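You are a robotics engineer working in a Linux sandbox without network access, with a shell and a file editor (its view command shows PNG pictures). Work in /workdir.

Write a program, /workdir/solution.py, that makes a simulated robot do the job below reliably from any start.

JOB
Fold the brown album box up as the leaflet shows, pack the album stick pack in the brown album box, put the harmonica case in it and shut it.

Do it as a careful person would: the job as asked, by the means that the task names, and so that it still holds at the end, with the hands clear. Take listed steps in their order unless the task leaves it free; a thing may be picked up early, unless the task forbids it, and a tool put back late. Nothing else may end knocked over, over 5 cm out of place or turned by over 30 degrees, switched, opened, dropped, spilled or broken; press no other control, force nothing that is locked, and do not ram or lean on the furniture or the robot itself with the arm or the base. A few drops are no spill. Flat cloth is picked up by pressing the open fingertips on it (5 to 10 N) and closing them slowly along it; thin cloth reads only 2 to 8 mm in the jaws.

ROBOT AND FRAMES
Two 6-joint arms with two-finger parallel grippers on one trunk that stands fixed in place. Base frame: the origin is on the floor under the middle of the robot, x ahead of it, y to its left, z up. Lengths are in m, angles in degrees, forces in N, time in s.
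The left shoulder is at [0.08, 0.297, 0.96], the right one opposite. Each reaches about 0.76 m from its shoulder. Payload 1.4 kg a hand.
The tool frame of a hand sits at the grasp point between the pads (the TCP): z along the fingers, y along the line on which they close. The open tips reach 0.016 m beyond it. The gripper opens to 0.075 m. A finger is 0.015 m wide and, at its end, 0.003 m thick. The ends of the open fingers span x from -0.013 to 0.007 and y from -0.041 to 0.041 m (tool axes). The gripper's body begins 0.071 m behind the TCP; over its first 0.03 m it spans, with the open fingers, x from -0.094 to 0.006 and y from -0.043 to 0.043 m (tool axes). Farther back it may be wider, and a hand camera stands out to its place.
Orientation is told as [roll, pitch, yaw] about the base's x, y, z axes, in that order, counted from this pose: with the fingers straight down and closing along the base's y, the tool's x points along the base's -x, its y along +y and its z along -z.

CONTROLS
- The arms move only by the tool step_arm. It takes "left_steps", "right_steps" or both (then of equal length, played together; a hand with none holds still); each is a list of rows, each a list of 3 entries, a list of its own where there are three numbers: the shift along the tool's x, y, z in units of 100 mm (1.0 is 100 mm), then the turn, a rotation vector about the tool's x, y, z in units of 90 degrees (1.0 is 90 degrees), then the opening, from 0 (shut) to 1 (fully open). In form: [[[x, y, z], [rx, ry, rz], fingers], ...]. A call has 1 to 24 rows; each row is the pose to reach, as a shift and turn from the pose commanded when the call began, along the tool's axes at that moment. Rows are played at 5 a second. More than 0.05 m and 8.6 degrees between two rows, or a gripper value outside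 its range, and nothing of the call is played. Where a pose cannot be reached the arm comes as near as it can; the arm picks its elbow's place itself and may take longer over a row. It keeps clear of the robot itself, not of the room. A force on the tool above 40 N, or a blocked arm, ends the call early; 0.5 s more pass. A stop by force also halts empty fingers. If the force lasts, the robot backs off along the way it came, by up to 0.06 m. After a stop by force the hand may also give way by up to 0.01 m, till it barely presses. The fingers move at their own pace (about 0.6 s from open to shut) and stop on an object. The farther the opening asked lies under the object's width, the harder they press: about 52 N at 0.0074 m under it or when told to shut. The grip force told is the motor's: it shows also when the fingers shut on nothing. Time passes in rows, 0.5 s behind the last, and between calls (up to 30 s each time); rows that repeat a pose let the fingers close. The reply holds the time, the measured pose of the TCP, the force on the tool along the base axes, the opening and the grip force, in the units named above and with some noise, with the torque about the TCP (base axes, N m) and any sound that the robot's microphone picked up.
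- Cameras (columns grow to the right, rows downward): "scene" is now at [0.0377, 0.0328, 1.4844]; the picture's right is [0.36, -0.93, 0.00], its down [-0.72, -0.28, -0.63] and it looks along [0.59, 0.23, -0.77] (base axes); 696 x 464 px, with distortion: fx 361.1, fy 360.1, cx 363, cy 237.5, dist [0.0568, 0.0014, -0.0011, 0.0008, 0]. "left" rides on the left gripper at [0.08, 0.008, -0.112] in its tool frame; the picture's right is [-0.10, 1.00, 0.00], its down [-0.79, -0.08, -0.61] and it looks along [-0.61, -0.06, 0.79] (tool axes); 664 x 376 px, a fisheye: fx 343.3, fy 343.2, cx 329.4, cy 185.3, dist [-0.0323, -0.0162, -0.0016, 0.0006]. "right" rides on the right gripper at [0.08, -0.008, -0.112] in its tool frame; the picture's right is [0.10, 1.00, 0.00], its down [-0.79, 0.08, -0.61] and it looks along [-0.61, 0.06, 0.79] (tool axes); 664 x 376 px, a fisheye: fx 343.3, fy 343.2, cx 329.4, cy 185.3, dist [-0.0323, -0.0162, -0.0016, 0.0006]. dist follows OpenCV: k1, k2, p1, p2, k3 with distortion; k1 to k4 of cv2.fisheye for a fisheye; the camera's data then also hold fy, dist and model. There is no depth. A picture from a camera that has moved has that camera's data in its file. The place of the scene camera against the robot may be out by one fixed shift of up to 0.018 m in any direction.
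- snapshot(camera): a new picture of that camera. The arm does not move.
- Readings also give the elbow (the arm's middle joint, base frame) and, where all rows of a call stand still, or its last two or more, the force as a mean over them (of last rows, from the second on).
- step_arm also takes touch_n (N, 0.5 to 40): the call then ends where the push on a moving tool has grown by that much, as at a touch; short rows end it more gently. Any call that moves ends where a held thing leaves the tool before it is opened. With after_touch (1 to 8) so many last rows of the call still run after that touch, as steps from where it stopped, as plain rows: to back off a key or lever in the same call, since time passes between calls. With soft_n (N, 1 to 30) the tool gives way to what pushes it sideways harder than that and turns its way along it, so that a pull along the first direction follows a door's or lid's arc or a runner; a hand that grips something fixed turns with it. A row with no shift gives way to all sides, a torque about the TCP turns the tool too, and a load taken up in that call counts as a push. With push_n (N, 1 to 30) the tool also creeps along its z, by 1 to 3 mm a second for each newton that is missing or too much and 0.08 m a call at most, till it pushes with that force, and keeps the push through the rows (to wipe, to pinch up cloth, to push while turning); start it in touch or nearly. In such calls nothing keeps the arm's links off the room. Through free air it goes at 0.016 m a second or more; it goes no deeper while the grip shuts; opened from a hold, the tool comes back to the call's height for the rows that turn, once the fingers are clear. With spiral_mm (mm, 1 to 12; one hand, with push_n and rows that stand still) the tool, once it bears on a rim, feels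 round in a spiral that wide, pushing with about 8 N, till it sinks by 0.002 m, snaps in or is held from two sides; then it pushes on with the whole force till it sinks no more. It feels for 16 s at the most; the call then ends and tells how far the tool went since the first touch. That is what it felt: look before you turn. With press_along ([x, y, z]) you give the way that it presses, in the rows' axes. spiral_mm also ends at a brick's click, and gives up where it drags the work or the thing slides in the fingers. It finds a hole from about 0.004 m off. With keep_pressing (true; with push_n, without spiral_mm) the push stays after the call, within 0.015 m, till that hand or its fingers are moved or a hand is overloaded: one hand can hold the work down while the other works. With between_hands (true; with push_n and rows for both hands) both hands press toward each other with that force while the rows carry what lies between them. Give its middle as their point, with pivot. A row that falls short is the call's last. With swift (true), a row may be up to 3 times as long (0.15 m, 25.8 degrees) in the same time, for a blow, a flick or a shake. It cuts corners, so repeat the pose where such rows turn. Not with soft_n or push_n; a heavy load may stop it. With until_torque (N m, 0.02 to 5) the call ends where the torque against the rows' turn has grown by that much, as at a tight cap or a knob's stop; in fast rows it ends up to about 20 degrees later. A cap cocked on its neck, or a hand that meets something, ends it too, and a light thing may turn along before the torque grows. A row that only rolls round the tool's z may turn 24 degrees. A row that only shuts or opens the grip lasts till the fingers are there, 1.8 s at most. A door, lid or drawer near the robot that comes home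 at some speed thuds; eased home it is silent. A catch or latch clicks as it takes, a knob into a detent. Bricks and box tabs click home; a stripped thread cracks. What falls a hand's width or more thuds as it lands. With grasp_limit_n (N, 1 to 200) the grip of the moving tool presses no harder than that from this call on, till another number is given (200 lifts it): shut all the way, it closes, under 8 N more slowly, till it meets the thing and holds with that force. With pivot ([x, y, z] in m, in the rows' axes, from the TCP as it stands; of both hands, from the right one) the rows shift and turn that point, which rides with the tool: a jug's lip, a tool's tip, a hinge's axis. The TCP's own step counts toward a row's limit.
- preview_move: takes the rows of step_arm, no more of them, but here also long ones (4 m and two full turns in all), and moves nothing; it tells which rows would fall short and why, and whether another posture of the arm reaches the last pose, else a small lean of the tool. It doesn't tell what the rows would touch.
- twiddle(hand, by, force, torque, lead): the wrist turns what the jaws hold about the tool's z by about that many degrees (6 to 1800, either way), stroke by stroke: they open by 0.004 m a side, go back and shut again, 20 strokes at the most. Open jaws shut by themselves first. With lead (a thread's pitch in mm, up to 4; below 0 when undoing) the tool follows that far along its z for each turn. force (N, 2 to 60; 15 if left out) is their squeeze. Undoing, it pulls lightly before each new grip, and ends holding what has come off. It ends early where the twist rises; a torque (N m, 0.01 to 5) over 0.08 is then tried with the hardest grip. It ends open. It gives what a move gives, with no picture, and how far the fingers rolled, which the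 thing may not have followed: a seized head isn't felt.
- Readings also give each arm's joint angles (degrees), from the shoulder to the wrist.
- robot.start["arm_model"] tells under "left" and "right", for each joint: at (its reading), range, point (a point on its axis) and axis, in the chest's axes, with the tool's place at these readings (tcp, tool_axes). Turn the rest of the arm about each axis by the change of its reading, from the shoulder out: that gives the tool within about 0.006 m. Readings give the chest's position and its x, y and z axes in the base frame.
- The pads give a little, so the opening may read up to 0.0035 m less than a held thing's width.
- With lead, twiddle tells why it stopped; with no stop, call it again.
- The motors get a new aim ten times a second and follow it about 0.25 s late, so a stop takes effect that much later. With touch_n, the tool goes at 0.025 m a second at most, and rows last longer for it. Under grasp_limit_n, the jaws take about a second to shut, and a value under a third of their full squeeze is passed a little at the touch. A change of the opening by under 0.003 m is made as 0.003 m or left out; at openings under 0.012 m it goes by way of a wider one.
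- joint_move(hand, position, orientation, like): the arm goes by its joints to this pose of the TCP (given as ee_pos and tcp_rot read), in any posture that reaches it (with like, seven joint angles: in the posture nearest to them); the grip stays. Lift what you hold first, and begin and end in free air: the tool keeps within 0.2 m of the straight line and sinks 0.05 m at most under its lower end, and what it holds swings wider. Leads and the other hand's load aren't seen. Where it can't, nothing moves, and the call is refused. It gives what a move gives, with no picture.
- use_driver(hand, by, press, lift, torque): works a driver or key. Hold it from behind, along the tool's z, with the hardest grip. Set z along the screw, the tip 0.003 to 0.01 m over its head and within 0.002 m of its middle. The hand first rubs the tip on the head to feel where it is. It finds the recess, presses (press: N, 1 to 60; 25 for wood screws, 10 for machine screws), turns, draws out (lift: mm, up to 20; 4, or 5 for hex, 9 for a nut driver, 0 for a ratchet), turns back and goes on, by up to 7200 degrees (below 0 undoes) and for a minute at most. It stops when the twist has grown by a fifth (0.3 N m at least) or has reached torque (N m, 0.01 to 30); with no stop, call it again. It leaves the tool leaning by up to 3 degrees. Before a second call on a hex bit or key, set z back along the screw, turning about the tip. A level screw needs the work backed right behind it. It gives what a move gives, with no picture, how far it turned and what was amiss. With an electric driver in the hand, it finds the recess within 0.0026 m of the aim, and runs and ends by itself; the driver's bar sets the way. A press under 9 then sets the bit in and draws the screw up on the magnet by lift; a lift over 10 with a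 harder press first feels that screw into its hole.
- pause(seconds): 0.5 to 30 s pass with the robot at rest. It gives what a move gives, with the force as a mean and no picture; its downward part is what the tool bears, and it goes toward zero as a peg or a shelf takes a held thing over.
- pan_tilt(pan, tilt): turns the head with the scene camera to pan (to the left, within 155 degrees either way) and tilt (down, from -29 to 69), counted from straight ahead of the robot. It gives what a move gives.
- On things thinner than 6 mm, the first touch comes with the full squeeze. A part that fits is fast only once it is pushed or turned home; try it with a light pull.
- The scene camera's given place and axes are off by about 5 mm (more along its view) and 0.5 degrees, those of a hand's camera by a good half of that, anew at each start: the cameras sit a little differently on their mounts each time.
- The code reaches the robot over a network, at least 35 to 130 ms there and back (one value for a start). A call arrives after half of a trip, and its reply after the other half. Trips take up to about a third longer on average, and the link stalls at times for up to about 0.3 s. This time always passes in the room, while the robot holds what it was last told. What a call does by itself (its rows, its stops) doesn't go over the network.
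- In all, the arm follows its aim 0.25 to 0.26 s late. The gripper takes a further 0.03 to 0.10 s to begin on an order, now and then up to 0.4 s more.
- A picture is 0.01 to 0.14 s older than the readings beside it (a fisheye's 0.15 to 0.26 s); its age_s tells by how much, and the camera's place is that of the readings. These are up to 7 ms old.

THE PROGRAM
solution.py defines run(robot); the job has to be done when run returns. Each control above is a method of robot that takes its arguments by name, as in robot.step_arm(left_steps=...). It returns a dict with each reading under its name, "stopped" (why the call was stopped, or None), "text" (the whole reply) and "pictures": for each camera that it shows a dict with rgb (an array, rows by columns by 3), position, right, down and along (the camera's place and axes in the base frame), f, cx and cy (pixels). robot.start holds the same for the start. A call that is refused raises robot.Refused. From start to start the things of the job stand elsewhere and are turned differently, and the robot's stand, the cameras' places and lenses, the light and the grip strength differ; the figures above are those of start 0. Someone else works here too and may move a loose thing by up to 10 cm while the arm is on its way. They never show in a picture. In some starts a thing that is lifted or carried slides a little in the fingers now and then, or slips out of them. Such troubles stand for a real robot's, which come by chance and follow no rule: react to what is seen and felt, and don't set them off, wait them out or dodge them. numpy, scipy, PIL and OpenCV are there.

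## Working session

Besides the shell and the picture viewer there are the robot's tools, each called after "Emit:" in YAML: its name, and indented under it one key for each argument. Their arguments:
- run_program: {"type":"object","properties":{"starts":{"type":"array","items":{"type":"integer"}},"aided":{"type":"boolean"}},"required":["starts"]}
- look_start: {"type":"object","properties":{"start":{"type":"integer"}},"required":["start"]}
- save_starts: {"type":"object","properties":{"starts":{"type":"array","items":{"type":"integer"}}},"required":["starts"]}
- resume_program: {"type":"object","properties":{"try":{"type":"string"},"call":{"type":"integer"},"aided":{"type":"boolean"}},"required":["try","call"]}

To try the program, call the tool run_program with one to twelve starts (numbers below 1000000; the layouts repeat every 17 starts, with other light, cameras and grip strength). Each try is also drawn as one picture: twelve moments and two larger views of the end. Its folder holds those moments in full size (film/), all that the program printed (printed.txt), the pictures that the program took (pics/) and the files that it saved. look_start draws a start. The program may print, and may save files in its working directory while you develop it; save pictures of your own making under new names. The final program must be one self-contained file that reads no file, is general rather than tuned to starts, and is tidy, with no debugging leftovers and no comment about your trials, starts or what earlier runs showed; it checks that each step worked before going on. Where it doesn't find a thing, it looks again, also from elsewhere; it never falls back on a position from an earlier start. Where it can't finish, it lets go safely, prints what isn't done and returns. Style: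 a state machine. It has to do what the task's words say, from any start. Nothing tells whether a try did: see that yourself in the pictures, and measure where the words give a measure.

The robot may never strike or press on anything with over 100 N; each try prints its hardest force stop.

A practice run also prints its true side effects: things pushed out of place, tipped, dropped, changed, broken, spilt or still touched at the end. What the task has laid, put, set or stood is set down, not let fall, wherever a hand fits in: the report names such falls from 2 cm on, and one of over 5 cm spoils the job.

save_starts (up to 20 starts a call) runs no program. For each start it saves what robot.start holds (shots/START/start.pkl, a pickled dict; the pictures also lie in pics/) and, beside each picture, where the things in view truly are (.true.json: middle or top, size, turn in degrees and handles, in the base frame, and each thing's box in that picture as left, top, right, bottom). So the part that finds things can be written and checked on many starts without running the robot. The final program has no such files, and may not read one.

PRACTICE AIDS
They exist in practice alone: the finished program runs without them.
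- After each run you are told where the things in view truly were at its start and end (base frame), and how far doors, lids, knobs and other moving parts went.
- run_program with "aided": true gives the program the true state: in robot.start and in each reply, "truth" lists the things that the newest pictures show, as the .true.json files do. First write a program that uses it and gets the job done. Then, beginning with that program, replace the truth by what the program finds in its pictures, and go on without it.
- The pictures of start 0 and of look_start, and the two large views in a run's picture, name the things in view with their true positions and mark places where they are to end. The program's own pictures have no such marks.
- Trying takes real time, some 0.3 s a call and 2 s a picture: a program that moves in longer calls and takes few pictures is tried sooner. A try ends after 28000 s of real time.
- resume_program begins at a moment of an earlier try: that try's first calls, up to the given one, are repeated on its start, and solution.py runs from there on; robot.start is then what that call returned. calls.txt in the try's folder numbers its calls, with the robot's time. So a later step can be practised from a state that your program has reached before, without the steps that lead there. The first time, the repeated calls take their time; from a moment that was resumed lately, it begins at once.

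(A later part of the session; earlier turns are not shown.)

```bash
cd /workdir/dev; cat dbg.py; cat mk.sh lg o.py st.py embed.py ck.py
```

```text
# ---- development helpers
import json, pickle, os, time, sys, io, base64, zlib, traceback
np.set_printoptions(precision=1, suppress=True, linewidth=220)
LOG = open('log.txt', 'w') if os.path.exists('solution.py') and not os.path.exists('dev') else None
OPT = dict(stop=None, mirror=False, save=True)
CKS = {}
def P(*a): print(*a, file=LOG, flush=True)
TN = {'left side':'side L','right side':'side R','left front ear':'front ear L','right front ear':'front ear R','left back ear':'back ear L','right back ear':'back ear R','front wall':'front','wall top':'top','inner wall':'inner','back wall':'back','lid':'lid','lid flap':'flap','left lid wing':'wing L','right lid wing':'wing R'}
def things(tr):
    if not tr: return {}
    tr = tr['things'] if isinstance(tr, dict) else tr
    return {t['name'].replace('brown album box', '').strip() or 'box': t for t in tr}
def short(n): return ''.join(w[0] for w in n.split()) if ' ' in n else n
PIV = {'lid flap': (0, 283.7), 'wall top': (0, -130.6), 'front wall': (0, -81.7), 'back wall': (0, 81.7), 'lid': (0, 130.6), 'left side': (-96.6, 0), 'right side': (96.6, 0)}
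def truepose(T):
    ks = [k for k in PIV if k in T and abs(T[k]['pivot'][2] - 0.7415) < 0.0016]
    A = np.array([(0, 0)] + [PIV[k] for k in ks]) @ [1, 1j]; Bq = np.array([T['box']['centre'][:2]] + [T[k]['pivot'][:2] for k in ks]) @ [1e3, 1e3j]
    z = ((Bq - Bq.mean()) * np.conj(A - A.mean())).sum() + 6000 * np.exp(1j * T['box']['yaw'] * RAD); z /= abs(z); c = Bq.mean() - z * A.mean()
    return np.array([c.real, c.imag, np.angle(z) / RAD])
def tangles(T): return {TN[k]: t['now'] for k, t in T.items() if 'now' in t}
def bstate(b): return ' '.join('%s=%.0f' % (short(k), a) for k, a in b.angles().items() if abs(a) > 0.7) + ' box%s' % b.box
def overlay(b, view, sc=1, x=None):
    im = cv2.resize(view.picture['rgb'][:, :, ::-1], None, fx=sc, fy=sc, interpolation=cv2.INTER_CUBIC); cam = b.camera(view, x)[0]
    m = cv2.resize(view.blind.astype(np.uint8), None, fx=sc, fy=sc); cv2.drawContours(im, cv2.findContours(m, cv2.RETR_LIST, cv2.CHAIN_APPROX_NONE)[0], -1, (255, 0, 0), 1)
    for f, col in ((CARD.contours, (0, 0, 255)), (CARD.rims, (0, 255, 0))):
        for p in f(b.frames(x), cam)[1]: cv2.circle(im, tuple(np.round(((p+.5)*sc-.5)*16).astype(int)), 10, col, -1, cv2.LINE_AA, 4)
    return im if view.name == 'scene' else cv2.rotate(im, cv2.ROTATE_180)
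D = dict(n=0, T={}, shown={}, bad=0, rig=None, box=None, share=0)
def caller():
    f = sys._getframe(2); names = []; me = arm = None
    while f:
        n = f.f_code.co_name
        if n not in ('call', 'play', 'move', 'glide', 'follow', '_counted', 'view', '<listcomp>', 'work', 'run', 'wrapped') and not (n == 'swing' and isinstance(f.f_locals.get('self'), Arm)):
            if not names: me, arm = f.f_locals.get('self'), f.f_locals.get('arm')
            names.append(n)
        f = f.f_back
    return names[0] if names else '', me, arm
_call = Rig.call
def _counted(self, control, **k):
    D['rig'] = self; D['n'] += 1; r = _call(self, control, **k); T = things(r.get('truth')); D['T'].update(T); D['fresh'] = T
    D['pending'] = (D['n'], control, caller(), [h for h in ROOT if h + '_steps' in k], r)
    if control != 'step_arm': flush(self)
    return r
def flush(self):
    if not D.get('pending'): return
    n, control, (name, me, arm), hands, r = D.pop('pending'); s = ''; T = D['fresh']
    for h in hands:
        a = self.arms[h]; w = a.width; s += ' ' + h[0].upper()
        if isinstance(me, Straddle) and (a is arm): s += ' B(%.0f,%.0f) A(%.0f,%.0f) th%.0f' % (*me.measure(a, -w * 500), *me.measure(a, w * 500), rotvec(a.tool()[1] @ me.upright.T) @ me.axis)
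        elif name not in ('travel',): F = self.belief.frames(); s += ' (%.0f,%.0f,%.0f)' % tuple((a.here().at - F[1][0]) @ F[0][0] * 1e3)
        s += ' w%.0f' % (w * 1e3) + (' g%.0f' % r[h + '_grip_force'] if r[h + '_grip_force'] > 2 else '')
    for k, v in sorted(tangles(T).items()):
        if abs(v - D['shown'].get(k, 0)) > 1.4: s += ' %s=%.0f' % (short(k), v); D['shown'][k] = v
    if 'box' in T:
        c = np.array([*np.array(T['box']['centre']) * 1e3, T['box']['yaw'], T['box']['tilt']])
        if D['box'] is None or abs(c - D['box']).max() > 1.9: s += ' box(%.0f,%.0f,%.0f' % (c[0], c[1], c[3]) + (',t%.0f)' % c[4] if c[4] > 1 else ')'); D['box'] = c
    if r['stopped']: s += ' STOP ' + ('left-tool' if 'held thing' in r['stopped'] else r['stopped'][:80])
    for l in r['text'].split('\n'):
        if 'out of reach' in l or 'heard' in l: s += ' !' + l.replace('out of reach, approached as far as the arm can', 'OOR')[:110]; D['bad'] += 'reach' in l
    if s or control not in ('snapshot', 'pause'): P('%d %s%s' % (n, name if control == 'step_arm' else control, s))
    if D['bad'] > 12: raise SystemExit
Rig.call = _counted
_play = Rig.play
def _flushed(self, plans, **o):
    try: return _play(self, plans, **o)
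    finally: flush(self)
_counted0 = _counted
def _counted(self, control, **k):
    if D.get('pending'): flush(self)
    return _counted0(self, control, **k)
_flushed.__code__ = _flushed.__code__.replace(co_name='play'); Rig.play = _flushed; Rig.call = _counted
_fit = Belief.fit_card
def _fit_card(self, *a):
    r = _fit(self, *a); D['share'] = r[2]; return r
Belief.fit_card = _fit_card
def dump_view(view, name, **k):
    if OPT['save']: pickle.dump(dict(name=view.name, pic={**view.picture, 'rgb': cv2.imencode('.png', view.picture['rgb'])[1]}, arms=view.arms, T=dict(D['T']), fresh=list(D['fresh']), **k), open('%s%04d.pkl' % (name, D['n']), 'wb'))
_locate = locate
def locate(belief, view, unsure=None, span=0.03, turn=4):
    dump_view(view, 'v', x=belief.x.copy(), cov=belief.cov.copy(), mount=belief.mount, unsure=dict(unsure or {}), span=span, turn=turn); t0 = time.process_time()
    ok = _locate(belief, view, unsure, span, turn); T = D['T']; s = ''; A = belief.angles()
    if 'box' in T: s = 'dbox%s' % (belief.box - truepose(T)); s += ''.join(' %s=%.0f/%.0f' % (short(k), A[k], v) for k, v in tangles(T).items() if abs(A[k] - v) > 2 or k in (unsure or {}))
    else: s = bstate(belief)
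    P('%d LOOK %s %s %.2f %s' % (D['n'], view.name[0], 'ok' if ok else 'FAIL', D['share'], s))
    if OPT['mirror'] and 'box' in T:
        for k, v in tangles(T).items():
            if abs(A[k] - v) > 2.5 or not ok: belief.reset(belief.slot(k), v, 1)
        if ok and abs(belief.box - truepose(T) - D.setdefault('off', belief.box - truepose(T))).max() < 9: D['off'] = belief.box - truepose(T)
        elif 'off' in D: belief.reset(belief.part['box'], truepose(T) + D['off'], (1.5, 1.5, .5)); P('  box mirrored'); return True
    return ok
_find = Item.find
def _item_find(self, view, camera, table):
    ok = _find(self, view, camera, table); t = D['T'].get(self.name); b = D['rig'].belief
    if view.name != 'scene': dump_view(view, 'i', x=b.x.copy(), cov=b.cov.copy(), mount=b.mount, item=self.name, table=(table.place, table.turn))
    P('%d ITEM %s %s %s' % (D['n'], self.name[:5], view.name[0], 'no' if not ok else '%s %.0f' % (self.footing.place[:2] * 1e3, self.footing.turn)), 'true %s %.0f' % (np.array(t['centre']) * 1e3, t['yaw']) if t else '')
    return ok
Item.find = _item_find
_room = Bench.make_room
def _make_room(self, steps):
    t0 = time.process_time(); r = _room(self, steps); P('ROOM', [(a.hand[0], [getattr(x, 'name', x) for x in w], '%.0f' % role.best(self.site, [self.belief.box])[0]) for (a, w), role in zip(r, steps[0])], self.belief.box); return r
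Bench.make_room = _make_room
_place = Planner.route
def _placed(self, *a):
    t0 = time.process_time(); r = _place(self, *a); P('PLACE', a[1], '->', r[0][-1], len(r[0]), '%.0f' % r[1], 'cpu %.0f' % (time.process_time() - t0)); return r
Planner.route = _placed
class Saver(pickle.Pickler):
    def persistent_id(self, o):
        if isinstance(o, type) and globals().get(o.__name__) is o: return o.__name__
        if o is D['rig'].robot: return 'ROBOT'
        if o is D['rig'].reply: return 'REPLY'
        if isinstance(o, np.ndarray) and o.size > 2000 and len(o) != len(D['rig'].belief.x): return 'NONE'
def checkpoint(job, state):
    if getattr(job, 'overview', None) is not None: return
    f = io.BytesIO(); Saver(f).dump((job, state, {k: D[k] for k in ('n', 'shown', 'box', 'T')}, D.get('off'))); open('ck%04d.bin' % D['n'], 'wb').write(pickle.dumps((job.rig.reply['time'], job.rig.reply['left_ee_pos'], zlib.compress(f.getvalue()))))
def wrap_state(name):
    method = getattr(Job, name)
    def wrapped(self, attempt):
        if name == OPT['stop']: P('STOPPED before', name); raise SystemExit
        if self.planner: checkpoint(self, name)
        P('== %s %d call %d t=%.0f %s' % (name, attempt, D['n'], self.rig.reply['time'], ' '.join('%s=%.0f' % (short(k), v) for k, v in sorted(tangles(D['T']).items()) if abs(v) > 1.5) if not attempt else ''))
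        try: return method(self, attempt)
        except Trouble as t: P('TROUBLE', t); raise
    setattr(Job, name, wrapped)
for _n in Job.STATES: wrap_state(_n)
def run(robot):
    key = [k for k in CKS if abs(k[0] - robot.start['time']) < 0.15 and abs(k[1] - robot.start['left_ee_pos'][0]) < 0.001]
    try:
        if not key: job = Job(robot); D['rig'] = job.rig; D['T'].update(things(robot.start.get('truth'))); job.work()
        else:
            class Loader(pickle.Unpickler):
                def persistent_load(self, k): return robot if k == 'ROBOT' else robot.start if k == 'REPLY' else None if k == 'NONE' else globals()[k]
            old, state, d, off = Loader(io.BytesIO(zlib.decompress(base64.b64decode(CKS[key[0]])))).load(); D.update(d, rig=old.rig)
            if off is not None: D['off'] = off
            job = Job.__new__(Job); _init = Bench.__init__; Bench.__init__ = lambda *a: None; job.__init__(robot); Bench.__init__ = _init
            vars(job).update({k: v for k, v in vars(old).items() if k != 'steps'}); job.planner = Planner(job.site, job.belief.box); job.work(state)
        P('END t=%.0f' % job.rig.reply['time'], ' '.join('%s=%.0f' % (short(k), v) for k, v in sorted(tangles(D['T']).items())))
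    except SystemExit: P('EXIT')
    except Exception: P(traceback.format_exc()[-900:]); print('exception')
#!/bin/bash
# mk.sh [extra files]: library + dbg + extras -> solution.py and dev/lib.py
cd /workdir/dev; cat src/[1-7]*.py dbg.py > lib.py; cat lib.py "$@" > ../solution.py; python3 -m py_compile ../solution.py; rm -rf ../__pycache__
#!/bin/bash
cd /workdir/runs; d=$(ls -d ${1}* | tail -1); cat $d/log.txt | cut -c1-${W:-150} | head -${N:-90}
OPT.update(mirror=True)
BLOB = b'gASVEqsAAAAAAAAojBZudW1weS5fY29yZS5tdWx0aWFycmF5lIwMX3JlY29uc3RydWN0lJOUjAVudW1weZSMB25kYXJyYXmUk5RLAIWUQwFilIeUUpQoSwFLSIWUaAOMBWR0eXBllJOUjAJmOJSJiIeUUpQoSwOMATyUTk5OSv////9K/////0sAdJRiiUJAAgAAPXKtkunqqz8YVFvoBqm2v4Vses4Kpsy/wEK+WlK8E0COreKub5DSv/6JYRl7xPg/CDIST5LtMUA5DIKcO9bev0Dl3C2qSxjAFqYrB7ZGoz9GBQk1Svnavz/nO3TtuIM/EavFHtPj/r/MjBVPHY3SP8g5qiWAuRtAhvIRjvZ+zD+RFPBbiR+jP6ojcCrDjsA/h2g800w1z7/85/GoDqjZPw1HkxO2MgLAAAAAAAAAAAAAAAAAAAAAAAAAAAAAAAAAAAAAAAAAAAAAAAAAAAAAAAAAAAAAAAAAAAAAAAAAAAAAAAAAAAAAAAAAAAAAAAAAAAAAAAAAAABmZmZmZmbmvwAAAAAAAAAAAAAAAAAAAAAAAAAAAAAAAAAAAAAAAAAAAAAAAAAAAAAAAAAAAAAAAAAAAAAAAAAAmpmZmZmZ2b8AAAAAAAAAAM3MzMzMzPy/AAAAAAAAAAAAAAAAAAAAAAAAAAAAAAAAAAAAAAAAAAAAAAAAAAAAAAAAAAAAAAAAAAAAAAAAAACRqIiw3C13QDw9Jtk6GWlAGMCKnK1OOkCamZmZmZm5P5qZmZmZmbm/AAAAAAAAAIAAAAAAAAAAAAAAAAAAAACAAAAAAAAAAACamZmZmXlUQGZmZmZmRlVAMzMzMzNTVkAzMzMzMzPTPzMzMzMzE1RAzczMzMzMVkCamZmZmVlWQJqZmZmZmck/Fv4vP3B1jr8SOPzKaQuDP/ahtlGLWca/UuRJEDLkuz9BGqyqZdi/P/Gf/a2gG2U/lHSUYmgCaAVLAIWUaAeHlFKUKEsBS0hLSIaUaA+JQgCiAAA0UBus4+jCPxrRPfOnMUq/fE4laBZgbb9Qwj0ULuBnP5KJo3ZKJSY/5WrMrjKahD9Wxuaj03i6vza5zvNUb9m/lizISSlZkL8pOxgJ8zo/PwJ6251Yz1I/KgU+Pwaas79wh23YISpmP80StitQiWQ/zW13V97yRT9JqvL6vpBZP9a/QiVkHlW/UOuj/uKVUz+cnhiTEkdJvyyFUJP6i0C/AA9GyKPecL8AAAAAAAAAAAAAAAAAAAAAAAAAAAAAAAAAAAAAAAAAAAAAAAAAAAAAAAAAAAAAAAAAAAAAAAAAAAAAAAAAAAAAAAAAAAAAAAAAAAAAAAAAAAAAAAAAAAAAAAAAAAAAAAAAAAAAAAAAAAAAAAAAAAAAAAAAAAAAAAAAAAAAAAAAAAAAAAAAAAAAAAAAAAAAAAAAAAAAAAAAAAAAAAAAAAAAAAAAAAAAAAAAAAAAAAAAAAAAAAAAAAAAAAAAAAAAAAAAAAAAAAAAAAAAAAAAAAAAAAAAAAAAAAAAAAAAAAAAAAAAAAAAAAAAAAAAAAAAAAAAAAAAAAAAAAAAAAAAAAAAAAAAAAAAAAAAAAAAAAAAAAAAAAAAAAAAAAAAAAAAAAAAAAAAAAAAAAAAAAAAAAAAAAAAAAAAAAAAAAAAAAAAAAAAAAAAAAAAAAAAAAAAAAAAAAAAAAAAAAAAAAAAAAAAAAAAAAAAAAB8runIZ2YKP/e5tuvBixg/8STXGkRwPz9v+rp38GctP5Rup1rYIP++1EzfFOEfLb8a0T3zpzFKvyZu2ZXaqJQ/AhVz65Frhr8XIjBzLap4P1gLPgPqnGG/DlYbBXQRUr82uGJdI4yVv9YS+ol8snU/jPo4rhyegb9DHmU0M3Nxvx6zcfqrmYm/Z70KCKgINb+PVPDiUx8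5P8sLBeJlenK/bZGo+y2reb8e+vb/4dJ0v6KRydmVzge/U8TLKZj1Q79Q3/yFW99hP0lRr9XDOzM/a+mt3UaHkT8AAAAAAAAAAAAAAAAAAAAAAAAAAAAAAAAAAAAAAAAAAAAAAAAAAAAAAAAAAAAAAAAAAAAAAAAAAAAAAAAAAAAAAAAAAAAAAAAAAAAAAAAAAAAAAAAAAAAAAAAAAAAAAAAAAAAAAAAAAAAAAAAAAAAAAAAAAAAAAAAAAAAAAAAAAAAAAAAAAAAAAAAAAAAAAAAAAAAAAAAAAAAAAAAAAAAAAAAAAAAAAAAAAAAAAAAAAAAAAAAAAAAAAAAAAAAAAAAAAAAAAAAAAAAAAAAAAAAAAAAAAAAAAAAAAAAAAAAAAAAAAAAAAAAAAAAAAAAAAAAAAAAAAAAAAAAAAAAAAAAAAAAAAAAAAAAAAAAAAAAAAAAAAAAAAAAAAAAAAAAAAAAAAAAAAAAAAAAAAAAAAAAAAAAAAAAAAAAAAAAAAAAAAAAAAAAAAAAAAAAAAAAAAAAAAAAAAAAAAAAAAAAAAAAAAAAAAAAAAAA2NZk7LIINv5qNtLm+qwm/KN/wFij9gL/ycN726f1lv0Q7t0Ir2EC/DA3qz+rT8r58TiVoFmBtvwIVc+uRa4a/kLVsgoNJtj+5OVz5n7i0v30WfmgmEHg/WOXteGTJVL+Up2Or/hrEPw8mkUntwJG/BlKpng5V1D8KvbBetZd7P1ulkVY4Ymw/yoFz/gwIFz9Sc1ao8aBRP+Z/4HWm21W/FKo2S7NEgD/qXMSFkQAxP2Nb23Gdblw/al1/xsPuOD+gD3m7rv9hv6J6W8pwA4o/+bMsVTO8Vz8AAAAAAAAAAAAAAAAAAAAAAAAAAAAAAAAAAAAAAAAAAAAAAAAAAAAAAAAAAAAAAAAAAAAAAAAAAAAAAAAAAAAAAAAAAAAAAAAAAAAAAAAAAAAAAAAAAAAAAAAAAAAAAAAAAAAAAAAAAAAAAAAAAAAAAAAAAAAAAAAAAAAAAAAAAAAAAAAAAAAAAAAAAAAAAAAAAAAAAAAAAAAAAAAAAAAAAAAAAAAAAAAAAAAAAAAAAAAAAAAAAAAAAAAAAAAAAAAAAAAAAAAAAAAAAAAAAAAAAAAAAAAAAAAAAAAAAAAAAAAAAAAAAAAAAAAAAAAAAAAAAAAAAAAAAAAAAAAAAAAAAAAAAAAAAAAAAAAAAAAAAAAAAAAAAAAAAAAAAAAAAAAAAAAAAAAAAAAAAAAAAAAAAAAAAAAAAAAAAAAAAAAAAAAAAAAAAAAAAAAAAAAAAAAAAAAAAAAAAAAAAAAAAAAAAAAAAAAAAAB00oh1oZwrPwXILpUBaDk/ArlZlGlZfD8dchWWC1hYPwisUYpmnze/YP52bxakHD9Qwj0ULuBnPxciMHMtqng/uTlc+Z+4tL+Eva9YlCC0PxF0FYxPu3O/LriCVXLGJD8k/hvFJOfBv4hz/LANdpI/0vtuFKYH1L9S0rLenJx0v+SbXf7mwGW/tHuna+EZKL+FDOvxk31LvwZ2ldWzlkU/Rgfk1PzIfL86Ex6R0Toev6ToOI3mcF2/2KeZS+UmH7963gyNqYliP6+Y9dK2dYm/uiyQxg13a78AAAAAAAAAAAAAAAAAAAAAAAAAAAAAAAAAAAAAAAAAAAAAAAAAAAAAAAAAAAAAAAAAAAAAAAAAAAAAAAAAAAAAAAAAAAAAAAAAAAAAAAAAAAAAAAAAAAAAAAAAAAAAAAAAAAAAAAAAAAAAAAAAAAAAAAAAAAAAAAAAAAAAAAAAAAAAAAAAAAAAAAAAAAAAAAAAAAAAAAAAAAAAAAAAAAAAAAAAAAAAAAAAAAAAAAAAAAAAAAAAAAAAAAAAAAAAAAAAAAAAAAAAAAAAAAAAAAAAAAAAAAAAAAAAAAAAAAAAAAAAAAAAAAAAAAAAAAAAAAAAAAAAAAAAAAAAAAAAAAAAAAAAAAAAAAAAAAAAAAAAAAAAAAAAAAAAAAAAAAAAAAAAAAAAAAAAAAAAAAAAAAAAAAAAAAAAAAAAAAAAAAAAAAAAAAAAAAAAAAAAAAAAAAAAAAAAAAAAAAAAAAAAAAAAAAAAAAAAAAAWxOg7sDoov973g6qhIjm/7KSt6kWzYb8sV2itDONQvxs9jTUrrC+/gnWUuw+cG7+SiaN2SiUmP1gLPgPqnGG/fRZ+aCYQeD8RdBWMT7tzv9g8z43iZHI/bLgzK06VQD+sht47WX+IPy3By5jb6F4/loS2j8jrlD+s2aI7M0tsP1po2hg+2Dc/+KE7qaL98r5s0kkX7sRwvx14Q9gq7EQ/AghMkycwTz+FKRjbxaozPz/tzQmL+1Q/in9pxjNbPz8eRdEnEa3pvnSr4XiIbli/JlWn/WV6Qz8AAAAAAAA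AAAAAAAAAAAAAAAAAAAAAAAAAAAAAAAAAAAAAAAAAAAAAAAAAAAAAAAAAAAAAAAAAAAAAAAAAAAAAAAAAAAAAAAAAAAAAAAAAAAAAAAAAAAAAAAAAAAAAAAAA< truncated 40001 characters >AAAAAAAAAAAAAAAAAAAAAAAAAAAAAAAAAAAAAAAAAAAAAAAAAAAAAAAAAAAAAAAAAAAAAAAAAAAAAAAAAAAAAAAAAAAAAAAAAAAAAAAAAAAAAAAAAAAAAAAAAAAAAAAAAAAAAAAAAAAAAAAAAAAAAAAAAAAAAAAAAAAAAAAAAAAAAAAAAAAfBSuR+F6ZD8AAAAAAAAAAAAAAAAAAAAAAAAAAAAAAAAAAAAAAAAAAAAAAAAAAAAAAAAAAAAAAAAAAAAAAAAAAAAAAAAAAAAAAAAAAAAAAAAAAAAAAAAAAAAAAAAAAAAAAAAAAAAAAAAAAAAAAAAAAAAAAAAAAAAAAAAAAAAAAAAAAAAAAAAAAAAAAAAAAAAAAAAAAAAAAAAAAAAAAAAAAAAAAAAAAAAAAAAAAAAAAAAAAAAAAAAAAAAAAAAAAAAAAAAAAAAAAAAAAAAAAAAAAAAAAAAAAAAAAAAAAAAAAAAAAAAAAAAAAAAAAAAAAAAAAAAAAAAAAAAAAAAAAAAAAAAAAAAAAAAAAAAAAAAAAAAAAAAAAAAAAAAAAAAAAAAAAAAAAAAAAAAAAAAAAAAAAAAAAAAAAAAAAAAAAAAAAAAAAAAAAAAAAAAAAAAAAAAAAAAAAAAAAAAAAAAAAAAAAAAAAAAAAAAAAAAAAAAAAAAAAAAAAAAAAAAAAAAAAAAAAAAAAAAAAAAAAAAAAAAAAAAAAAAAAAAAAAAAAAAAAAAAAAAAAAAAAAAAAAAAAAAAAAAAAAAAAAAAAAAAAAAAAAAAAAAAAAAAAAAAAAAAAAAAAAAAAAAAAAAAAAAAAAAAAAAAAAAAAAAAAAAAAAAAAAAAAAAAAAAAAAAAAAAAAAAAAAAAAAAAAAAAAAAAAAAAAAAAAAAAAAAAAAAAAAAAAAAAAAAAAAAAAAAAAAAAAAAAAAAAAAAAAAAAAAAAAAAAAAAAAAAAAAB8FK5H4XpkPwAAAAAAAAAAAAAAAAAAAAAAAAAAAAAAAAAAAAAAAAAAAAAAAAAAAAAAAAAAAAAAAAAAAAAAAAAAAAAAAAAAAAAAAAAAAAAAAAAAAAAAAAAAAAAAAAAAAAAAAAAAAAAAAAAAAAAAAAAAAAAAAAAAAAAAAAAAAAAAAAAAAAAAAAAAAAAAAAAAAAAAAAAAAAAAAAAAAAAAAAAAAAAAAAAAAAAAAAAAAAAAAAAAAAAAAAAAAAAAAAAAAAAAAAAAAAAAAAAAAAAAAAAAAAAAAAAAAAAAAAAAAAAAAAAAAAAAAAAAAAAAAAAAAAAAAAAAAAAAAAAAAAAAAAAAAAAAAAAAAAAAAAAAAAAAAAAAAAAAAAAAAAAAAAAAAAAAAAAAAAAAAAAAAAAAAAAAAAAAAAAAAAAAAAAAAAAAAAAAAAAAAAAAAAAAAAAAAAAAAAAAAAAAAAAAAAAAAAAAAAAAAAAAAAAAAAAAAAAAAAAAAAAAAAAAAAAAAAAAAAAAAAAAAAAAAAAAAAAAAAAAAAAAAAAAAAAAAAAAAAAAAAAAAAAAAAAAAAAAAAAAAAAAAAAAAAAAAAAAAAAAAAAAAAAAAAAAAAAAAAAAAAAAAAAAAAAAAAAAAAAAAAAAAAAAAAAAAAAAAAAAAAAAAAAAAAAAAAAAAAAAAAAAAAAAAAAAAAAAAAAAAAAAAAAAAAAAAAAAAAAAAAAAAAAAAAAAAAAAAAAAAAAAAAAAAAAAAAAAAAAAAAAAAAAAAAAAAAAAAAAAAAAAAAAAAAAAANA/AAAAAAAAAAAAAAAAAAAAAAAAAAAAAAAAAAAAAAAAAAAAAAAAAAAAAAAAAAAAAAAAAAAAAAAAAAAAAAAAAAAAAAAAAAAAAAAAAAAAAAAAAAAAAAAAAAAAAAAAAAAAAAAAAAAAAAAAAAAAAAAAAAAAAAAAAAAAAAAAAAAAAAAAAAAAAAAAAAAAAAAAAAAAAAAAAAAAAAAAAAAAAAAAAAAAAAAAAAAAAAAAAAAAAAAAAAAAAAAAAAAAAAAAAAAAAAAAAAAAAAAAAAAAAAAAAAAAAAAAAAAAAAAAAAAAAAAAAAAAAAAAAAAAAAAAAAAAAAAAAAAAAAAAAAAAAAAAAAAAAAAAAAAAAAAAAAAAAAAAAAAAAAAAAAAAAAAAAAAAAAAAAAAAAAAAAAAAAAAAAAAAAAAAAAAAAAAAAAAAAAAAAAAAAAAAAAAAAAAAAAAAAAAAAAAAAAAAAAAAAAAAAAAAAAAAAAAAAAAAAAAAAAAAAAAAAAAAAAAAAA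AAAAAAAAAAAAAAAAAAAAAAAAAAAAAAAAAAAAAAAAAAAAAAAAAAAAAAAAAAAAAAAAAAAAAAAAAAAAAAAAAAAAAAAAAAAAAAAAAAAAAAAAAAAAAAAAAAAAAAAAAAAAAAAAAAAAAAAAAAAAAAAAAAAAAAAAAAAAAAAAAAAAAAAAAAAAAAAAAAAAAAAAAAAAAAAAAAAAAAAAAAAAAAAAAAAAAAAAAAAAAAAAAAAAAAAAAAAAAAAAAAAAAAAAAAAAAAAAAAAAAAAAAAAAAAAAAA0D8AAAAAAAAAAAAAAAAAAAAAAAAAAAAAAAAAAAAAAAAAAAAAAAAAAAAAAAAAAAAAAAAAAAAAAAAAAAAAAAAAAAAAAAAAAAAAAAAAAAAAAAAAAAAAAAAAAAAAAAAAAAAAAAAAAAAAAAAAAAAAAAAAAAAAAAAAAAAAAAAAAAAAAAAAAAAAAAAAAAAAAAAAAAAAAAAAAAAAAAAAAAAAAAAAAAAAAAAAAAAAAAAAAAAAAAAAAAAAAAAAAAAAAAAAAAAAAAAAAAAAAAAAAAAAAAAAAAAAAAAAAAAAAAAAAAAAAAAAAAAAAAAAAAAAAAAAAAAAAAAAAAAAAAAAAAAAAAAAAAAAAAAAAAAAAAAAAAAAAAAAAAAAAAAAAAAAAAAAAAAAAAAAAAAAAAAAAAAAAAAAAAAAAAAAAAAAAAAAAAAAAAAAAAAAAAAAAAAAAAAAAAAAAAAAAAAAAAAAAAAAAAAAAAAAAAAAAAAAAAAAAAAAAAAAAAAAAAAAAAAAAAAAAAAAAAAAAAAAAAAAAAAAAAAAAAAAAAAAAAAAAAAAAAAAAAAAAAAAAAAAAAAAAAAAAAAAAAAAAAAAAAAAAAAAAAAAAAAAAAAAAAAAAAAAAAAAAAAAAAAAAAAAAAAAAAAAAAAAAAAAAAAAAAAAAAAAAAAAAAAAAAAAAAAAAAAAAAAAAAAAAAAAAAAAAAAAAAAAAAAAAAAAAAAAAAAAAAAAAAAAAAAAAAAAAAAAAAAAAAAAAAAAAAAAAAAAAAAAAAAAAAAAAAAAAAAAAADQPwAAAAAAAAAAAAAAAAAAAAAAAAAAAAAAAAAAAAAAAAAAAAAAAAAAAAAAAAAAAAAAAAAAAAAAAAAAAAAAAAAAAAAAAAAAAAAAAAAAAAAAAAAAAAAAAAAAAAAAAAAAAAAAAAAAAAAAAAAAAAAAAAAAAAAAAAAAAAAAAAAAAAAAAAAAAAAAAAAAAAAAAAAAAAAAAAAAAAAAAAAAAAAAAAAAAAAAAAAAAAAAAAAAAAAAAAAAAAAAAAAAAAAAAAAAAAAAAAAAAAAAAAAAAAAAAAAAAAAAAAAAAAAAAAAAAAAAAAAAAAAAAAAAAAAAAAAAAAAAAAAAAAAAAAAAAAAAAAAAAAAAAAAAAAAAAAAAAAAAAAAAAAAAAAAAAAAAAAAAAAAAAAAAAAAAAAAAAAAAAAAAAAAAAAAAAAAAAAAAAAAAAAAAAAAAAAAAAAAAAAAAAAAAAAAAAAAAAAAAAAAAAAAAAAAAAAAAAAAAAAAAAAAAAAAAAAAAAAAAAAAAAAAAAAAAAAAAAAAAAAAAAAAAAAAAAAAAAAAAAAAAAAAAAAAAAAAAAAAAAAAAAAAAAAAAAAAAAAAAAAAAAAAAAAAAAAAAAAAAAAAAAAAAAAAAAAAAAAAAAAAAAAAAAAAAAAAAAAAAAAAAAAAAAAAAAAAAAAAAAAAAAAAAAAAAAAAAAAAAAAAAAAAAAAAAAAAAAAAAAAAAAAAAAAAAAAAAAAAAAAAAAAAAAAAAAAAAAAAAAAAAAAAAAAAAAAAAAAAAAAAAAAAAAAAAAAAAANA/AAAAAAAAAAAAAAAAAAAAAAAAAAAAAAAAAAAAAAAAAAAAAAAAAAAAAAAAAAAAAAAAAAAAAAAAAAAAAAAAAAAAAAAAAAAAAAAAAAAAAAAAAAAAAAAAAAAAAAAAAAAAAAAAAAAAAAAAAAAAAAAAAAAAAAAAAAAAAAAAAAAAAAAAAAAAAAAAAAAAAAAAAAAAAAAAAAAAAAAAAAAAAAAAAAAAAAAAAAAAAAAAAAAAAAAAAAAAAAAAAAAAAAAAAAAAAAAAAAAAAAAAAAAAAAAAAAAAAAAAAAAAAAAAAAAAAAAAAAAAAAAAAAAAAAAAAAAAAAAAAAAAAAAAAAAAAAAAAAAAAAAAAAAAAAAAAAAAAAAAAAAAAAAAAAAAAAAAAAAAAAAAAAAAAAAAAAAAAAAAAAAAAAAAAAAAAAAAAAAAAAAAAAAAAAAAAAAAAAAAAAAAAAAAAAAAAAAAAAAAAAAAAAAAAAAAAAAAAAAAAAAAAAAAAAAAAAAAAAAAAAAAAAAAAAAAAAAAAAAAAAAAAAAAAAAAAAAAAAAAAAAAAAAAAAAAAAAAAAAAAAAAAA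AAAAAAAAAAAAAAAAAAAAAAAAAAAAAAAAAAAAAAAAAAAAAAAAAAAAAAAAAAAAAAAAAAAAAAAAAAAAAAAAAAAAAAAAAAAAAAAAAAAAAAAAAAAAAAAAAAAAAAAAAAAAAAAAAAAAAAAAAAAAAAAAAAAAAAAAAAAAAAAAAAAAAAAAAAAAAAAAAAAAAAAAAAAAAAAAAAAAAAAAAAAAAAAAAA0D8AAAAAAAAAAAAAAAAAAAAAAAAAAAAAAAAAAAAAAAAAAAAAAAAAAAAAAAAAAAAAAAAAAAAAAAAAAAAAAAAAAAAAAAAAAAAAAAAAAAAAAAAAAAAAAAAAAAAAAAAAAAAAAAAAAAAAAAAAAAAAAAAAAAAAAAAAAAAAAAAAAAAAAAAAAAAAAAAAAAAAAAAAAAAAAAAAAAAAAAAAAAAAAAAAAAAAAAAAAAAAAAAAAAAAAAAAAAAAAAAAAAAAAAAAAAAAAAAAAAAAAAAAAAAAAAAAAAAAAAAAAAAAAAAAAAAAAAAAAAAAAAAAAAAAAAAAAAAAAAAAAAAAAAAAAAAAAAAAAAAAAAAAAAAAAAAAAAAAAAAAAAAAAAAAAAAAAAAAAAAAAAAAAAAAAAAAAAAAAAAAAAAAAAAAAAAAAAAAAAAAAAAAAAAAAAAAAAAAAAAAAAAAAAAAAAAAAAAAAAAAAAAAAAAAAAAAAAAAAAAAAAAAAAAAAAAAAAAAAAAAAAAAAAAAAAAAAAAAAAAAAAAAAAAAAAAAAAAAAAAAAAAAAAAAAAAAAAAAAAAAAAAAAAAAAAAAAAAAAAAAAAAAAAAAAAAAAAAAAAAAAAAAAAAAAAAAAAAAAAAAAAAAAAAAAAAAAAAAAAAAAAAAAAAAAAAAAAAAAAAAAAAAAAAAAAAAAAAAAAAAAAAAAAAAAAAAAAAAAAAAAAAAAAAAAAAAAAAAAAAAAAAAAAAAAAAAAAAAAAAAAAAAAAAAAAAAAAAAAAAAAAAAAAAAAAAAAADQPwAAAAAAAAAAAAAAAAAAAAAAAAAAAAAAAAAAAAAAAAAAAAAAAAAAAAAAAAAAAAAAAAAAAAAAAAAAAAAAAAAAAAAAAAAAAAAAAAAAAAAAAAAAAAAAAAAAAAAAAAAAAAAAAAAAAAAAAAAAAAAAAAAAAAAAAAAAAAAAAAAAAAAAAAAAAAAAAAAAAAAAAAAAAAAAAAAAAAAAAAAAAAAAAAAAAAAAAAAAAAAAAAAAAAAAAAAAAAAAAAAAAAAAAAAAAAAAAAAAAAAAAAAAAAAAAAAAAAAAAAAAAAAAAAAAAAAAAAAAAAAAAAAAAAAAAAAAAAAAAAAAAAAAAAAAAAAAAAAAAAAAAAAAAAAAAAAAAAAAAAAAAAAAAAAAAAAAAAAAAAAAAAAAAAAAAAAAAAAAAAAAAAAAAAAAAAAAAAAAAAAAAAAAAAAAAAAAAAAAAAAAAAAAAAAAAAAAAAAAAAAAAAAAAAAAAAAAAAAAAAAAAAAAAAAAAAAAAAAAAAAAAAAAAAAAAAAAAAAAAAAAAAAAAAAAAAAAAAAAAAAAAAAAAAAAAAAAAAAAAAAAAAAAAAAAAAAAAAAAAAAAAAAAAAAAAAAAAAAAAAAAAAAAAAAAAAAAAAAAAAAAAAAAAAAAAAAAAAAAAAAAAAAAAAAAAAAAAAAAAAAAAAAAAAAAAAAAAAAAAAAAAAAAAAAAAAAAAAAAAAAAAAAAAAAAAAAAAAAAAAAAAAAAAAAAAAAAAAAAAAAAAAAAAAAAAAAAAAAAAAAAAAAAAAAAAAAAANA/AAAAAAAAAAAAAAAAAAAAAAAAAAAAAAAAAAAAAAAAAAAAAAAAAAAAAAAAAAAAAAAAAAAAAAAAAAAAAAAAAAAAAAAAAAAAAAAAAAAAAAAAAAAAAAAAAAAAAAAAAAAAAAAAAAAAAAAAAAAAAAAAAAAAAAAAAAAAAAAAAAAAAAAAAAAAAAAAAAAAAAAAAAAAAAAAAAAAAAAAAAAAAAAAAAAAAAAAAAAAAAAAAAAAAAAAAAAAAAAAAAAAAAAAAAAAAAAAAAAAAAAAAAAAAAAAAAAAAAAAAAAAAAAAAAAAAAAAAAAAAAAAAAAAAAAAAAAAAAAAAAAAAAAAAAAAAAAAAAAAAAAAAAAAAAAAAAAAAAAAAAAAAAAAAAAAAAAAAAAAAAAAAAAAAAAAAAAAAAAAAAAAAAAAAAAAAAAAAAAAAAAAAAAAAAAAAAAAAAAAAAAAAAAAAAAAAAAAAAAAAAAAAAAAAAAAAAAAAAAAAAAAAAAAAAAAAAAAAAAAAAAAAAAAAAAAAAAAAAAAAAAAAAAAAAAAAAAAAAAAAAAAAAAAAAAAAAAAAAAAAAAAAAAAAAAAAAAAAAAAAAAAAAAAAAAAAAAAAAAAAAAAAAAAAAAAAAAAAAAAAAAAAAAAAA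AAAAAAAAAAAAAAAAAAAAAAAAAAAAAAAAAAAAAAAAAAAAAAAAAAAAAAAAAAAAAAAAAAAAAAAAAAAAAAAAAAAAAAAAAAAAAAAAAAAAAAAAAAAAAAAAAAAAAAAAAAAAAAAAAAAAAAAAAAfBSuR+F6ZD8AAAAAAAAAAAAAAAAAAAAAAAAAAAAAAAAAAAAAAAAAAAAAAAAAAAAAAAAAAAAAAAB8runIZ2YKPzY1mTssgg2/dNKIdaGcKz8WxOg7sDoov4LKH9hgc/w+Oq6wIe89Oz9snjvtcL5xv5XhkJq2bDa/FgfE9vyQRj+gBKVCDS3pPhhKEFztHPM+qnavoIIX3z4gAdl9+8Aqv/ytlT3rHQk/MmkMrti3Ar8t2A9Af5AEPyaNkEoqIRg/ZhleuTywHL/4+qUElZQAP3jeqL4+6ve+dSKPYO0HLb8AAAAAAAAAAAAAAAAAAAAAAAAAAAAAAAAAAAAAAAAAAAAAAAAAAAAAAAAAAAAAAAAAAAAAAAAAAAAAAAAAAAAAAAAAAAAAAAAAAAAAAAAAAAAAAAAAAAAAAAAAAAAAAAAAAAAAAAAAAAAAAAAAAAAAAAAAAAAAAAAAAAAAAAAAAAAAAAAAAAAAAAAAAAAAAAAAAAAAAAAAAAAAAAAAAAAAAAAAAAAAAAAAAAAAAAAAAAAAAAAAAAAAAAAAAAAAAAAAAAAAAAAAAAAAAAAAAAAAAAAAAAAAAAAAAAAAAAAAAAAAAAAAAAAAAAAAAAAAAAAAAAAAAAAAAAAAAAAAAAAAAAAAAAAAAAAAAAAAAAAAAAAAAAAAAAAAAAAAAAAAAAAAAAAAAAAAAAAAAAAAAAAAAAAAAAAAAAAAAAAAAAAAAAAAAAAAAAAAAAAAAAAAAAAAAAAAAAAAAAAAAAAAAAAAAAAAAAAAAADq1Vwkx/++P9z4bKaA7eY+mL3kLJgfJD9i5rYQorL4Pgf7WRrUmBw/eMVIA3kaFb/3ubbrwYsYP5qNtLm+qwm/BcgulQFoOT/e94OqoSI5v/TLVNDXOw4/0npkFVbnQD9Ttip2BhpDP2QArQgWJna/qIvU6SHJTj+4U0UXvUoHP6BWejBrsOs+o2zWhl8B8T62YSUBdgXuvp53EeGJuh0/2ARhkRqdvb7h+iDZedLlPoSKWNtCONQ+Np88PBGj/r5kLPhjNSkov3aNMFVLSPU+kFrphxpbLz8AAAAAAAAAAAAAAAAAAAAAAAAAAAAAAAAAAAAAAAAAAAAAAAAAAAAAAAAAAAAAAAAAAAAAAAAAAAAAAAAAAAAAAAAAAAAAAAAAAAAAAAAAAAAAAAAAAAAAAAAAAAAAAAAAAAAAAAAAAAAAAAAAAAAAAAAAAAAAAAAAAAAAAAAAAAAAAAAAAAAAAAAAAAAAAAAAAAAAAAAAAAAAAAAAAAAAAAAAAAAAAAAAAAAAAAAAAAAAAAAAAAAAAAAAAAAAAAAAAAAAAAAAAAAAAAAAAAAAAAAAAAAAAAAAAAAAAAAAAAAAAAAAAAAAAAAAAAAAAAAAAAAAAAAAAAAAAAAAAAAAAAAAAAAAAAAAAAAAAAAAAAAAAAAAAAAAAAAAAAAAAAAAAAAAAAAAAAAAAAAAAAAAAAAAAAAAAAAAAAAAAAAAAAAAAAAAAAAAAAAAAAAAAAAAAAAAAAAAAAAAAAAAAAAAAAAAAAAAAADc+GymgO3mPli2SGMzAb8/wP0tVXjYBL8QFiNNVzABv5mzSkOtL82+NOkUQ6DdMr/xJNcaRHA/Pyjf8BYo/YC/ArlZlGlZfD/spK3qRbNhv3wrDVNFzGE/J0reiasORz/UbSPuRL+SP0pS8tfTJmO/FnUYpCf9ab+YFHoRaI5bP2DQw5vtQ2U/UEbFGvrDEL9ygHhZT0xnv4qe/cOpq2E/6LAIvMsZZD8EY7nHaRRXP/hLtfhj9AY/DvuIANEmQT+qWoRvLaEpv67iuJdJBHi/UALNhmfBXb8AAAAAAAAAAAAAAAAAAAAAAAAAAAAAAAAAAAAAAAAAAAAAAAAAAAAAAAAAAAAAAAAAAAAAAAAAAAAAAAAAAAAAAAAAAAAAAAAAAAAAAAAAAAAAAAAAAAAAAAAAAAAAAAAAAAAAAAAAAAAAAAAAAAAAAAAAAAAAAAAAAAAAAAAAAAAAAAAAAAAAAAAAAAAAAAAAAAAAAAAAAAAAAAAAAAAAAAAAAAAAAAAAAAAAAAAAAAAAAAAAAAAAAAAAAAAAAAAAAAAAAAAAAAAAAAAAAAAAAAAAAAAAAAAAAAAAAAAAAAAAAAAAAAAAAAAAAAAAAAAAAAAAAAAAAAAAAAAAAAAAAAAAAAAAAAAAAAAAAAAAAAAAAAAAAAAAAAAAAAAAAAAAAAAAAAAAAAAAAAAAAAAAAAAAAAAAAAAAAAAAAAAAAA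AAAAAAAAAAAAAAAAAAAAAAAAAAAAAAAAAAAAAAAAAAAAAAAAAAAACYveQsmB8kP8D9LVV42AS/ImWlQkVqsj9aBBllxM97v3hy31EAG3s/7ua5ZRU08b5v+rp38GctP/Jw3vbp/WW/HXIVlgtYWD8sV2itDONQvzINlOOkVk0/lBJTM7VLOT92kMzhLeJePyQOQpMZtFQ/UIGDxtIxNL8aspthaUszPxKK3O3G3Vc/tBUxPW/eBz8P2v5DpzFLvz2JuuJACWU/sGqWtj8QXz/0d8DzH+VbP/osBP8HKTw//qP+CO+OJz+JSfU5im5Ev1O54k88QUc//yphmpMla78AAAAAAAAAAAAAAAAAAAAAAAAAAAAAAAAAAAAAAAAAAAAAAAAAAAAAAAAAAAAAAAAAAAAAAAAAAAAAAAAAAAAAAAAAAAAAAAAAAAAAAAAAAAAAAAAAAAAAAAAAAAAAAAAAAAAAAAAAAAAAAAAAAAAAAAAAAAAAAAAAAAAAAAAAAAAAAAAAAAAAAAAAAAAAAAAAAAAAAAAAAAAAAAAAAAAAAAAAAAAAAAAAAAAAAAAAAAAAAAAAAAAAAAAAAAAAAAAAAAAAAAAAAAAAAAAAAAAAAAAAAAAAAAAAAAAAAAAAAAAAAAAAAAAAAAAAAAAAAAAAAAAAAAAAAAAAAAAAAAAAAAAAAAAAAAAAAAAAAAAAAAAAAAAAAAAAAAAAAAAAAAAAAAAAAAAAAAAAAAAAAAAAAAAAAAAAAAAAAAAAAAAAAAAAAAAAAAAAAAAAAAAAAAAAAAAAAAAAAAAAAAAAAAAAAAAAAAAAAABi5rYQorL4PhAWI01XMAG/WgQZZcTPe7/EJJrmAXBzP8dCrYuiOkS/Ij7sIWwr4L6Ubqda2CD/vkQ7t0Ir2EC/CKxRimafN78bPY01K6wvv4uvQ0nN+UG/zrQsZzxtMr9w4mNtzFVwv+yKtG+1tTi/zCVRTrugcb+sHBig8y8Zv/dpIPByMyM/qBS1xMcsAT8ccIJDxxhiP2UmREZhMlA/VO+uFhAIUj/Mzxp+OBxRP6vM0kLINVG//lBqq/yKOL9wBi8AiB5Fv2bLwrno3VW/gjrLoBM8br8AAAAAAAAAAAAAAAAAAAAAAAAAAAAAAAAAAAAAAAAAAAAAAAAAAAAAAAAAAAAAAAAAAAAAAAAAAAAAAAAAAAAAAAAAAAAAAAAAAAAAAAAAAAAAAAAAAAAAAAAAAAAAAAAAAAAAAAAAAAAAAAAAAAAAAAAAAAAAAAAAAAAAAAAAAAAAAAAAAAAAAAAAAAAAAAAAAAAAAAAAAAAAAAAAAAAAAAAAAAAAAAAAAAAAAAAAAAAAAAAAAAAAAAAAAAAAAAAAAAAAAAAAAAAAAAAAAAAAAAAAAAAAAAAAAAAAAAAAAAAAAAAAAAAAAAAAAAAAAAAAAAAAAAAAAAAAAAAAAAAAAAAAAAAAAAAAAAAAAAAAAAAAAAAAAAAAAAAAAAAAAAAAAAAAAAAAAAAAAAAAAAAAAAAAAAAAAAAAAAAAAAAAAAAAAAAAAAAAAAAAAAAAAAAAAAAAAAAAAAAAAAAAAAAAAAAAAAAAAAAH+1ka1JgcP5mzSkOtL82+eHLfUQAbez/HQq2LojpEv3N9C16xPnQ/+kaAhSvG7D7UTN8U4R8tvwwN6s/q0/K+YP52bxakHD+CdZS7D5wbvzW0O1Od0/A+FrzoknNRIz+rFsg5jTQwP/woENaSwjY/uBTze34rMz/8ccXjxFPiPgoEm5ZIrNo+7iH2ScgO876cBAaZgTzyvhQEnki4cQA/ls3PWIllzz4uxQnHJo7KPqQJS5lFz98+TLQRMIqL6b46mNw8vR8Fv5qmtGwHFdM+BmsjSxkpDj8AAAAAAAAAAAAAAAAAAAAAAAAAAAAAAAAAAAAAAAAAAAAAAAAAAAAAAAAAAAAAAAAAAAAAAAAAAAAAAAAAAAAAAAAAAAAAAAAAAAAAAAAAAAAAAAAAAAAAAAAAAAAAAAAAAAAAAAAAAAAAAAAAAAAAAAAAAAAAAAAAAAAAAAAAAAAAAAAAAAAAAAAAAAAAAAAAAAAAAAAAAAAAAAAAAAAAAAAAAAAAAAAAAAAAAAAAAAAAAAAAAAAAAAAAAAAAAAAAAAAAAAAAAAAAAAAAAAAAAAAAAAAAAAAAAAAAAAAAAAAAAAAAAAAAAAAAAAAAAAAAAAAAAAAAAAAAAAAAAAAAAAAAAAAAAAAAAAAAAAAAAAAAAAAAAAAAAAAAAAAAAAAAAAAAAAAAAAAAAAAAAAAAAAAAAAAAAAAAAAAAAAAAAAAAAAAAAAAAAAAAAAAAAAAAAAAAAAAAAAAAAAAAAAAAAAAAAAAAAAB4xUgDeRoVvzTpFEOg3TK/7ua5ZRU08b4iPuwhbCvgvv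pGgIUrxuw+ceZldwNEhD+UdJRifZQojARsZWZ0lGgCaAVLAIWUaAeHlFKUKEsBSwOFlGgPiUMYtv1oUf+OtD97wD8mjFeAPx9UNxfV0ry/lHSUYmgCaAVLAIWUaAeHlFKUKEsBSwNLA4aUaA+JQ0gwylPxGjq5v1AcQDhT2O8/1xD0wzXlRj84VfM0CzHpvyqnoVVo2bO//vZG/oGT479FAILFbXrjvzn9YgltM6+/FNlgg8BQ6T+UdJRihpSMBXJpZ2h0lGgCaAVLAIWUaAeHlFKUKEsBSwOFlGgPiUMYb0Mfx6B8tD+mnsma4v97v1oD4Jq4ery/lHSUYmgCaAVLAIWUaAeHlFKUKEsBSwNLA4aUaA+JQ0gL3bcvK2i4PyQ5B6mg2u8/co6Eo3ISUT/ZTusQ4jLpv91SEZeUgbM/NjSOiquS47/DlzDDhHzjv5CLOOwiaq0/DEp6DfBQ6T+UdJRihpR1aAJoBUsAhZRoB4eUUpQoSwFLA4WUaA+JQxiAt6u7pxEBwADCDHH7B9c/ANe7pxXb4r+UdJRiS+R9lChoG0sLjAVsZWZ0ZpSIdV2UKH2UKIwEaGFuZJRoG4wIc3RpY3Rpb26UaAJoBUsAhZRoB4eUUpQoSwFLBoWUaA+JQzCgHdRQ1J/DP02KQAbyQ9w/7ogC3E9K1z/ogFA/71bkP3AVgIvILto/TDsWkVME2z+UdJRijAdjb21tYW5klGgCaAVLAIWUaAeHlFKUKEsBSwOFlGgMjAJmOJSJiIeUUpQoSwNoEE5OTkr/////Sv////9LAHSUYolDGJ5VqAYeK9c/nVTvGbBsyD9zbgDiWx3rP5R0lGJoAmgFSwCFlGgHh5RSlChLAUsDSwOGlGhQiUNI+kfwC7LS7r+Ib9dYG0XQPwk7eEoxSrY/Y/6qeowo0D/kyN5UoPLuPxmqFYMpZp+/BeS1dGuNt7/Q4CJWVu9+v32nuZsF3e+/lHSUYoaUjAdvcGVuaW5nlEc/szMzMzMzM4wFZHJpZnSUaAJoBUsAhZRoB4eUUpQoSwFLBoWUaFCJQzDASMvDlRvjvwAAAAAAAPC/AAAAAAAA8L8AAAAAAADwPwBFgNfCRu+/AGNey3n6vb+UdJRijARwdXNolGgCaAVLAIWUaAeHlFKUKEsBSwOFlGhQiUMYAAAAAAAAAAAAAAAAAAAAAAAAAAAAAAAAlHSUYowFdHdpc3SUaAJoBUsAhZRoB4eUUpQoSwFLA4WUaFCJQxgAAAAAAAAAAAAAAAAAAAAAAAAAAAAAAACUdJRijARsb2FklGgCaAVLAIWUaAeHlFKUKEsBSwaFlGhQiUMwAAAAAAAAAIAAAAAAAAAAgAAAAAAAAACAAAAAAAAAAIAAAAAAAAAAgAAAAAAAAACAlHSUYnV9lChoQWgpaEJoAmgFSwCFlGgHh5RSlChLAUsGhZRoD4lDMMXAiK4kccM/1IdQwALL0D/KLUyXwY3UP65H4XoUrt8/zczMzMzM3D8HO5L1xATVP5R0lGJoSWgCaAVLAIWUaAeHlFKUKEsBSwOFlGgPiUMYRC2ViR1gzD+u5FBwhqbgv17uGpWOFPA/lHSUYmgCaAVLAIWUaAeHlFKUKEsBSwNLA4aUaA+JQ0j2FrxQv1/kvzCRzgqirOg/84Wkj7Wpgb9gAtz/YKzoP3IXMtkyYOQ/FQB/5HeNfT/Pm36m7qOGP5NwhmQI2GC/O1KQanv/77+UdJRihpRoW0c/syylenhsImhcaAJoBUsAhZRoB4eUUpQoSwFLBoWUaA+JQzAAAAAAAADwvwAAAAAAAPA/AAAAAAAA8L8AAAAAAADwPwC3hvgNiO2/AAAAAAAA8D+UdJRiaGNoAmgFSwCFlGgHh5RSlChLAUsDhZRoD4lDGAAAAAAAAAAAAAAAAAAAAAAAAAAAAAAAAJR0lGJoamgCaAVLAIWUaAeHlFKUKEsBSwOFlGgPiUMYAAAAAAAAAAAAAAAAAAAAAAAAAAAAAAAAlHSUYmhxaAJoBUsAhZRoB4eUUpQoSwFLBoWUaA+JQzAAAAAAAAAAAAAAAAAAAAAAAAAAAAAAAAAAAAAAAAAAAAAAAAAAAAAAAAAAAAAAAACUdJRidWV0lC4='
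"""embed.py RUN:CALL ... -> st.py with the checkpoints"""
import sys,glob,base64,pickle
o=''
for a in sys.argv[1:]:
    r,c=a.split(':'); run=sorted(glob.glob('/workdir/runs/%s*'%r) if '_' not in r else glob.glob('/workdir/runs/%s'%r.replace('_','_start')))[-1]
    t,p,b=pickle.load(open(f'{run}/ck{int(c):04d}.bin','rb')); o+='CKS[(%r, %r)] = %r\n'%(t,float(p[0]),base64.b64encode(b)); print(run.split('/')[-1],c,len(b))
open('/workdir/dev/st.py','w').write(o)
import sys; sys.path.insert(0,'/workdir/dev')
from lib import *
import glob
def load(path):
    t,p,b=pickle.load(open(path,'rb'))
    class Loader(pickle.Unpickler):
        def persistent_load(self,k): return None if k in('ROBOT','REPLY','NONE') else globals()[k]
    old=Loader(io.BytesIO(zlib.decompress(b))).load()[0]
    job=Job.__new__(Job); i=Bench.__init__; Bench.__init__=lambda *a:None; job.__init__(None); Bench.__init__=i
    vars(job).update({k:v for k,v in vars(old).items() if k!='steps'}); job.planner=Planner(job.site,job.belief.box); return job
```

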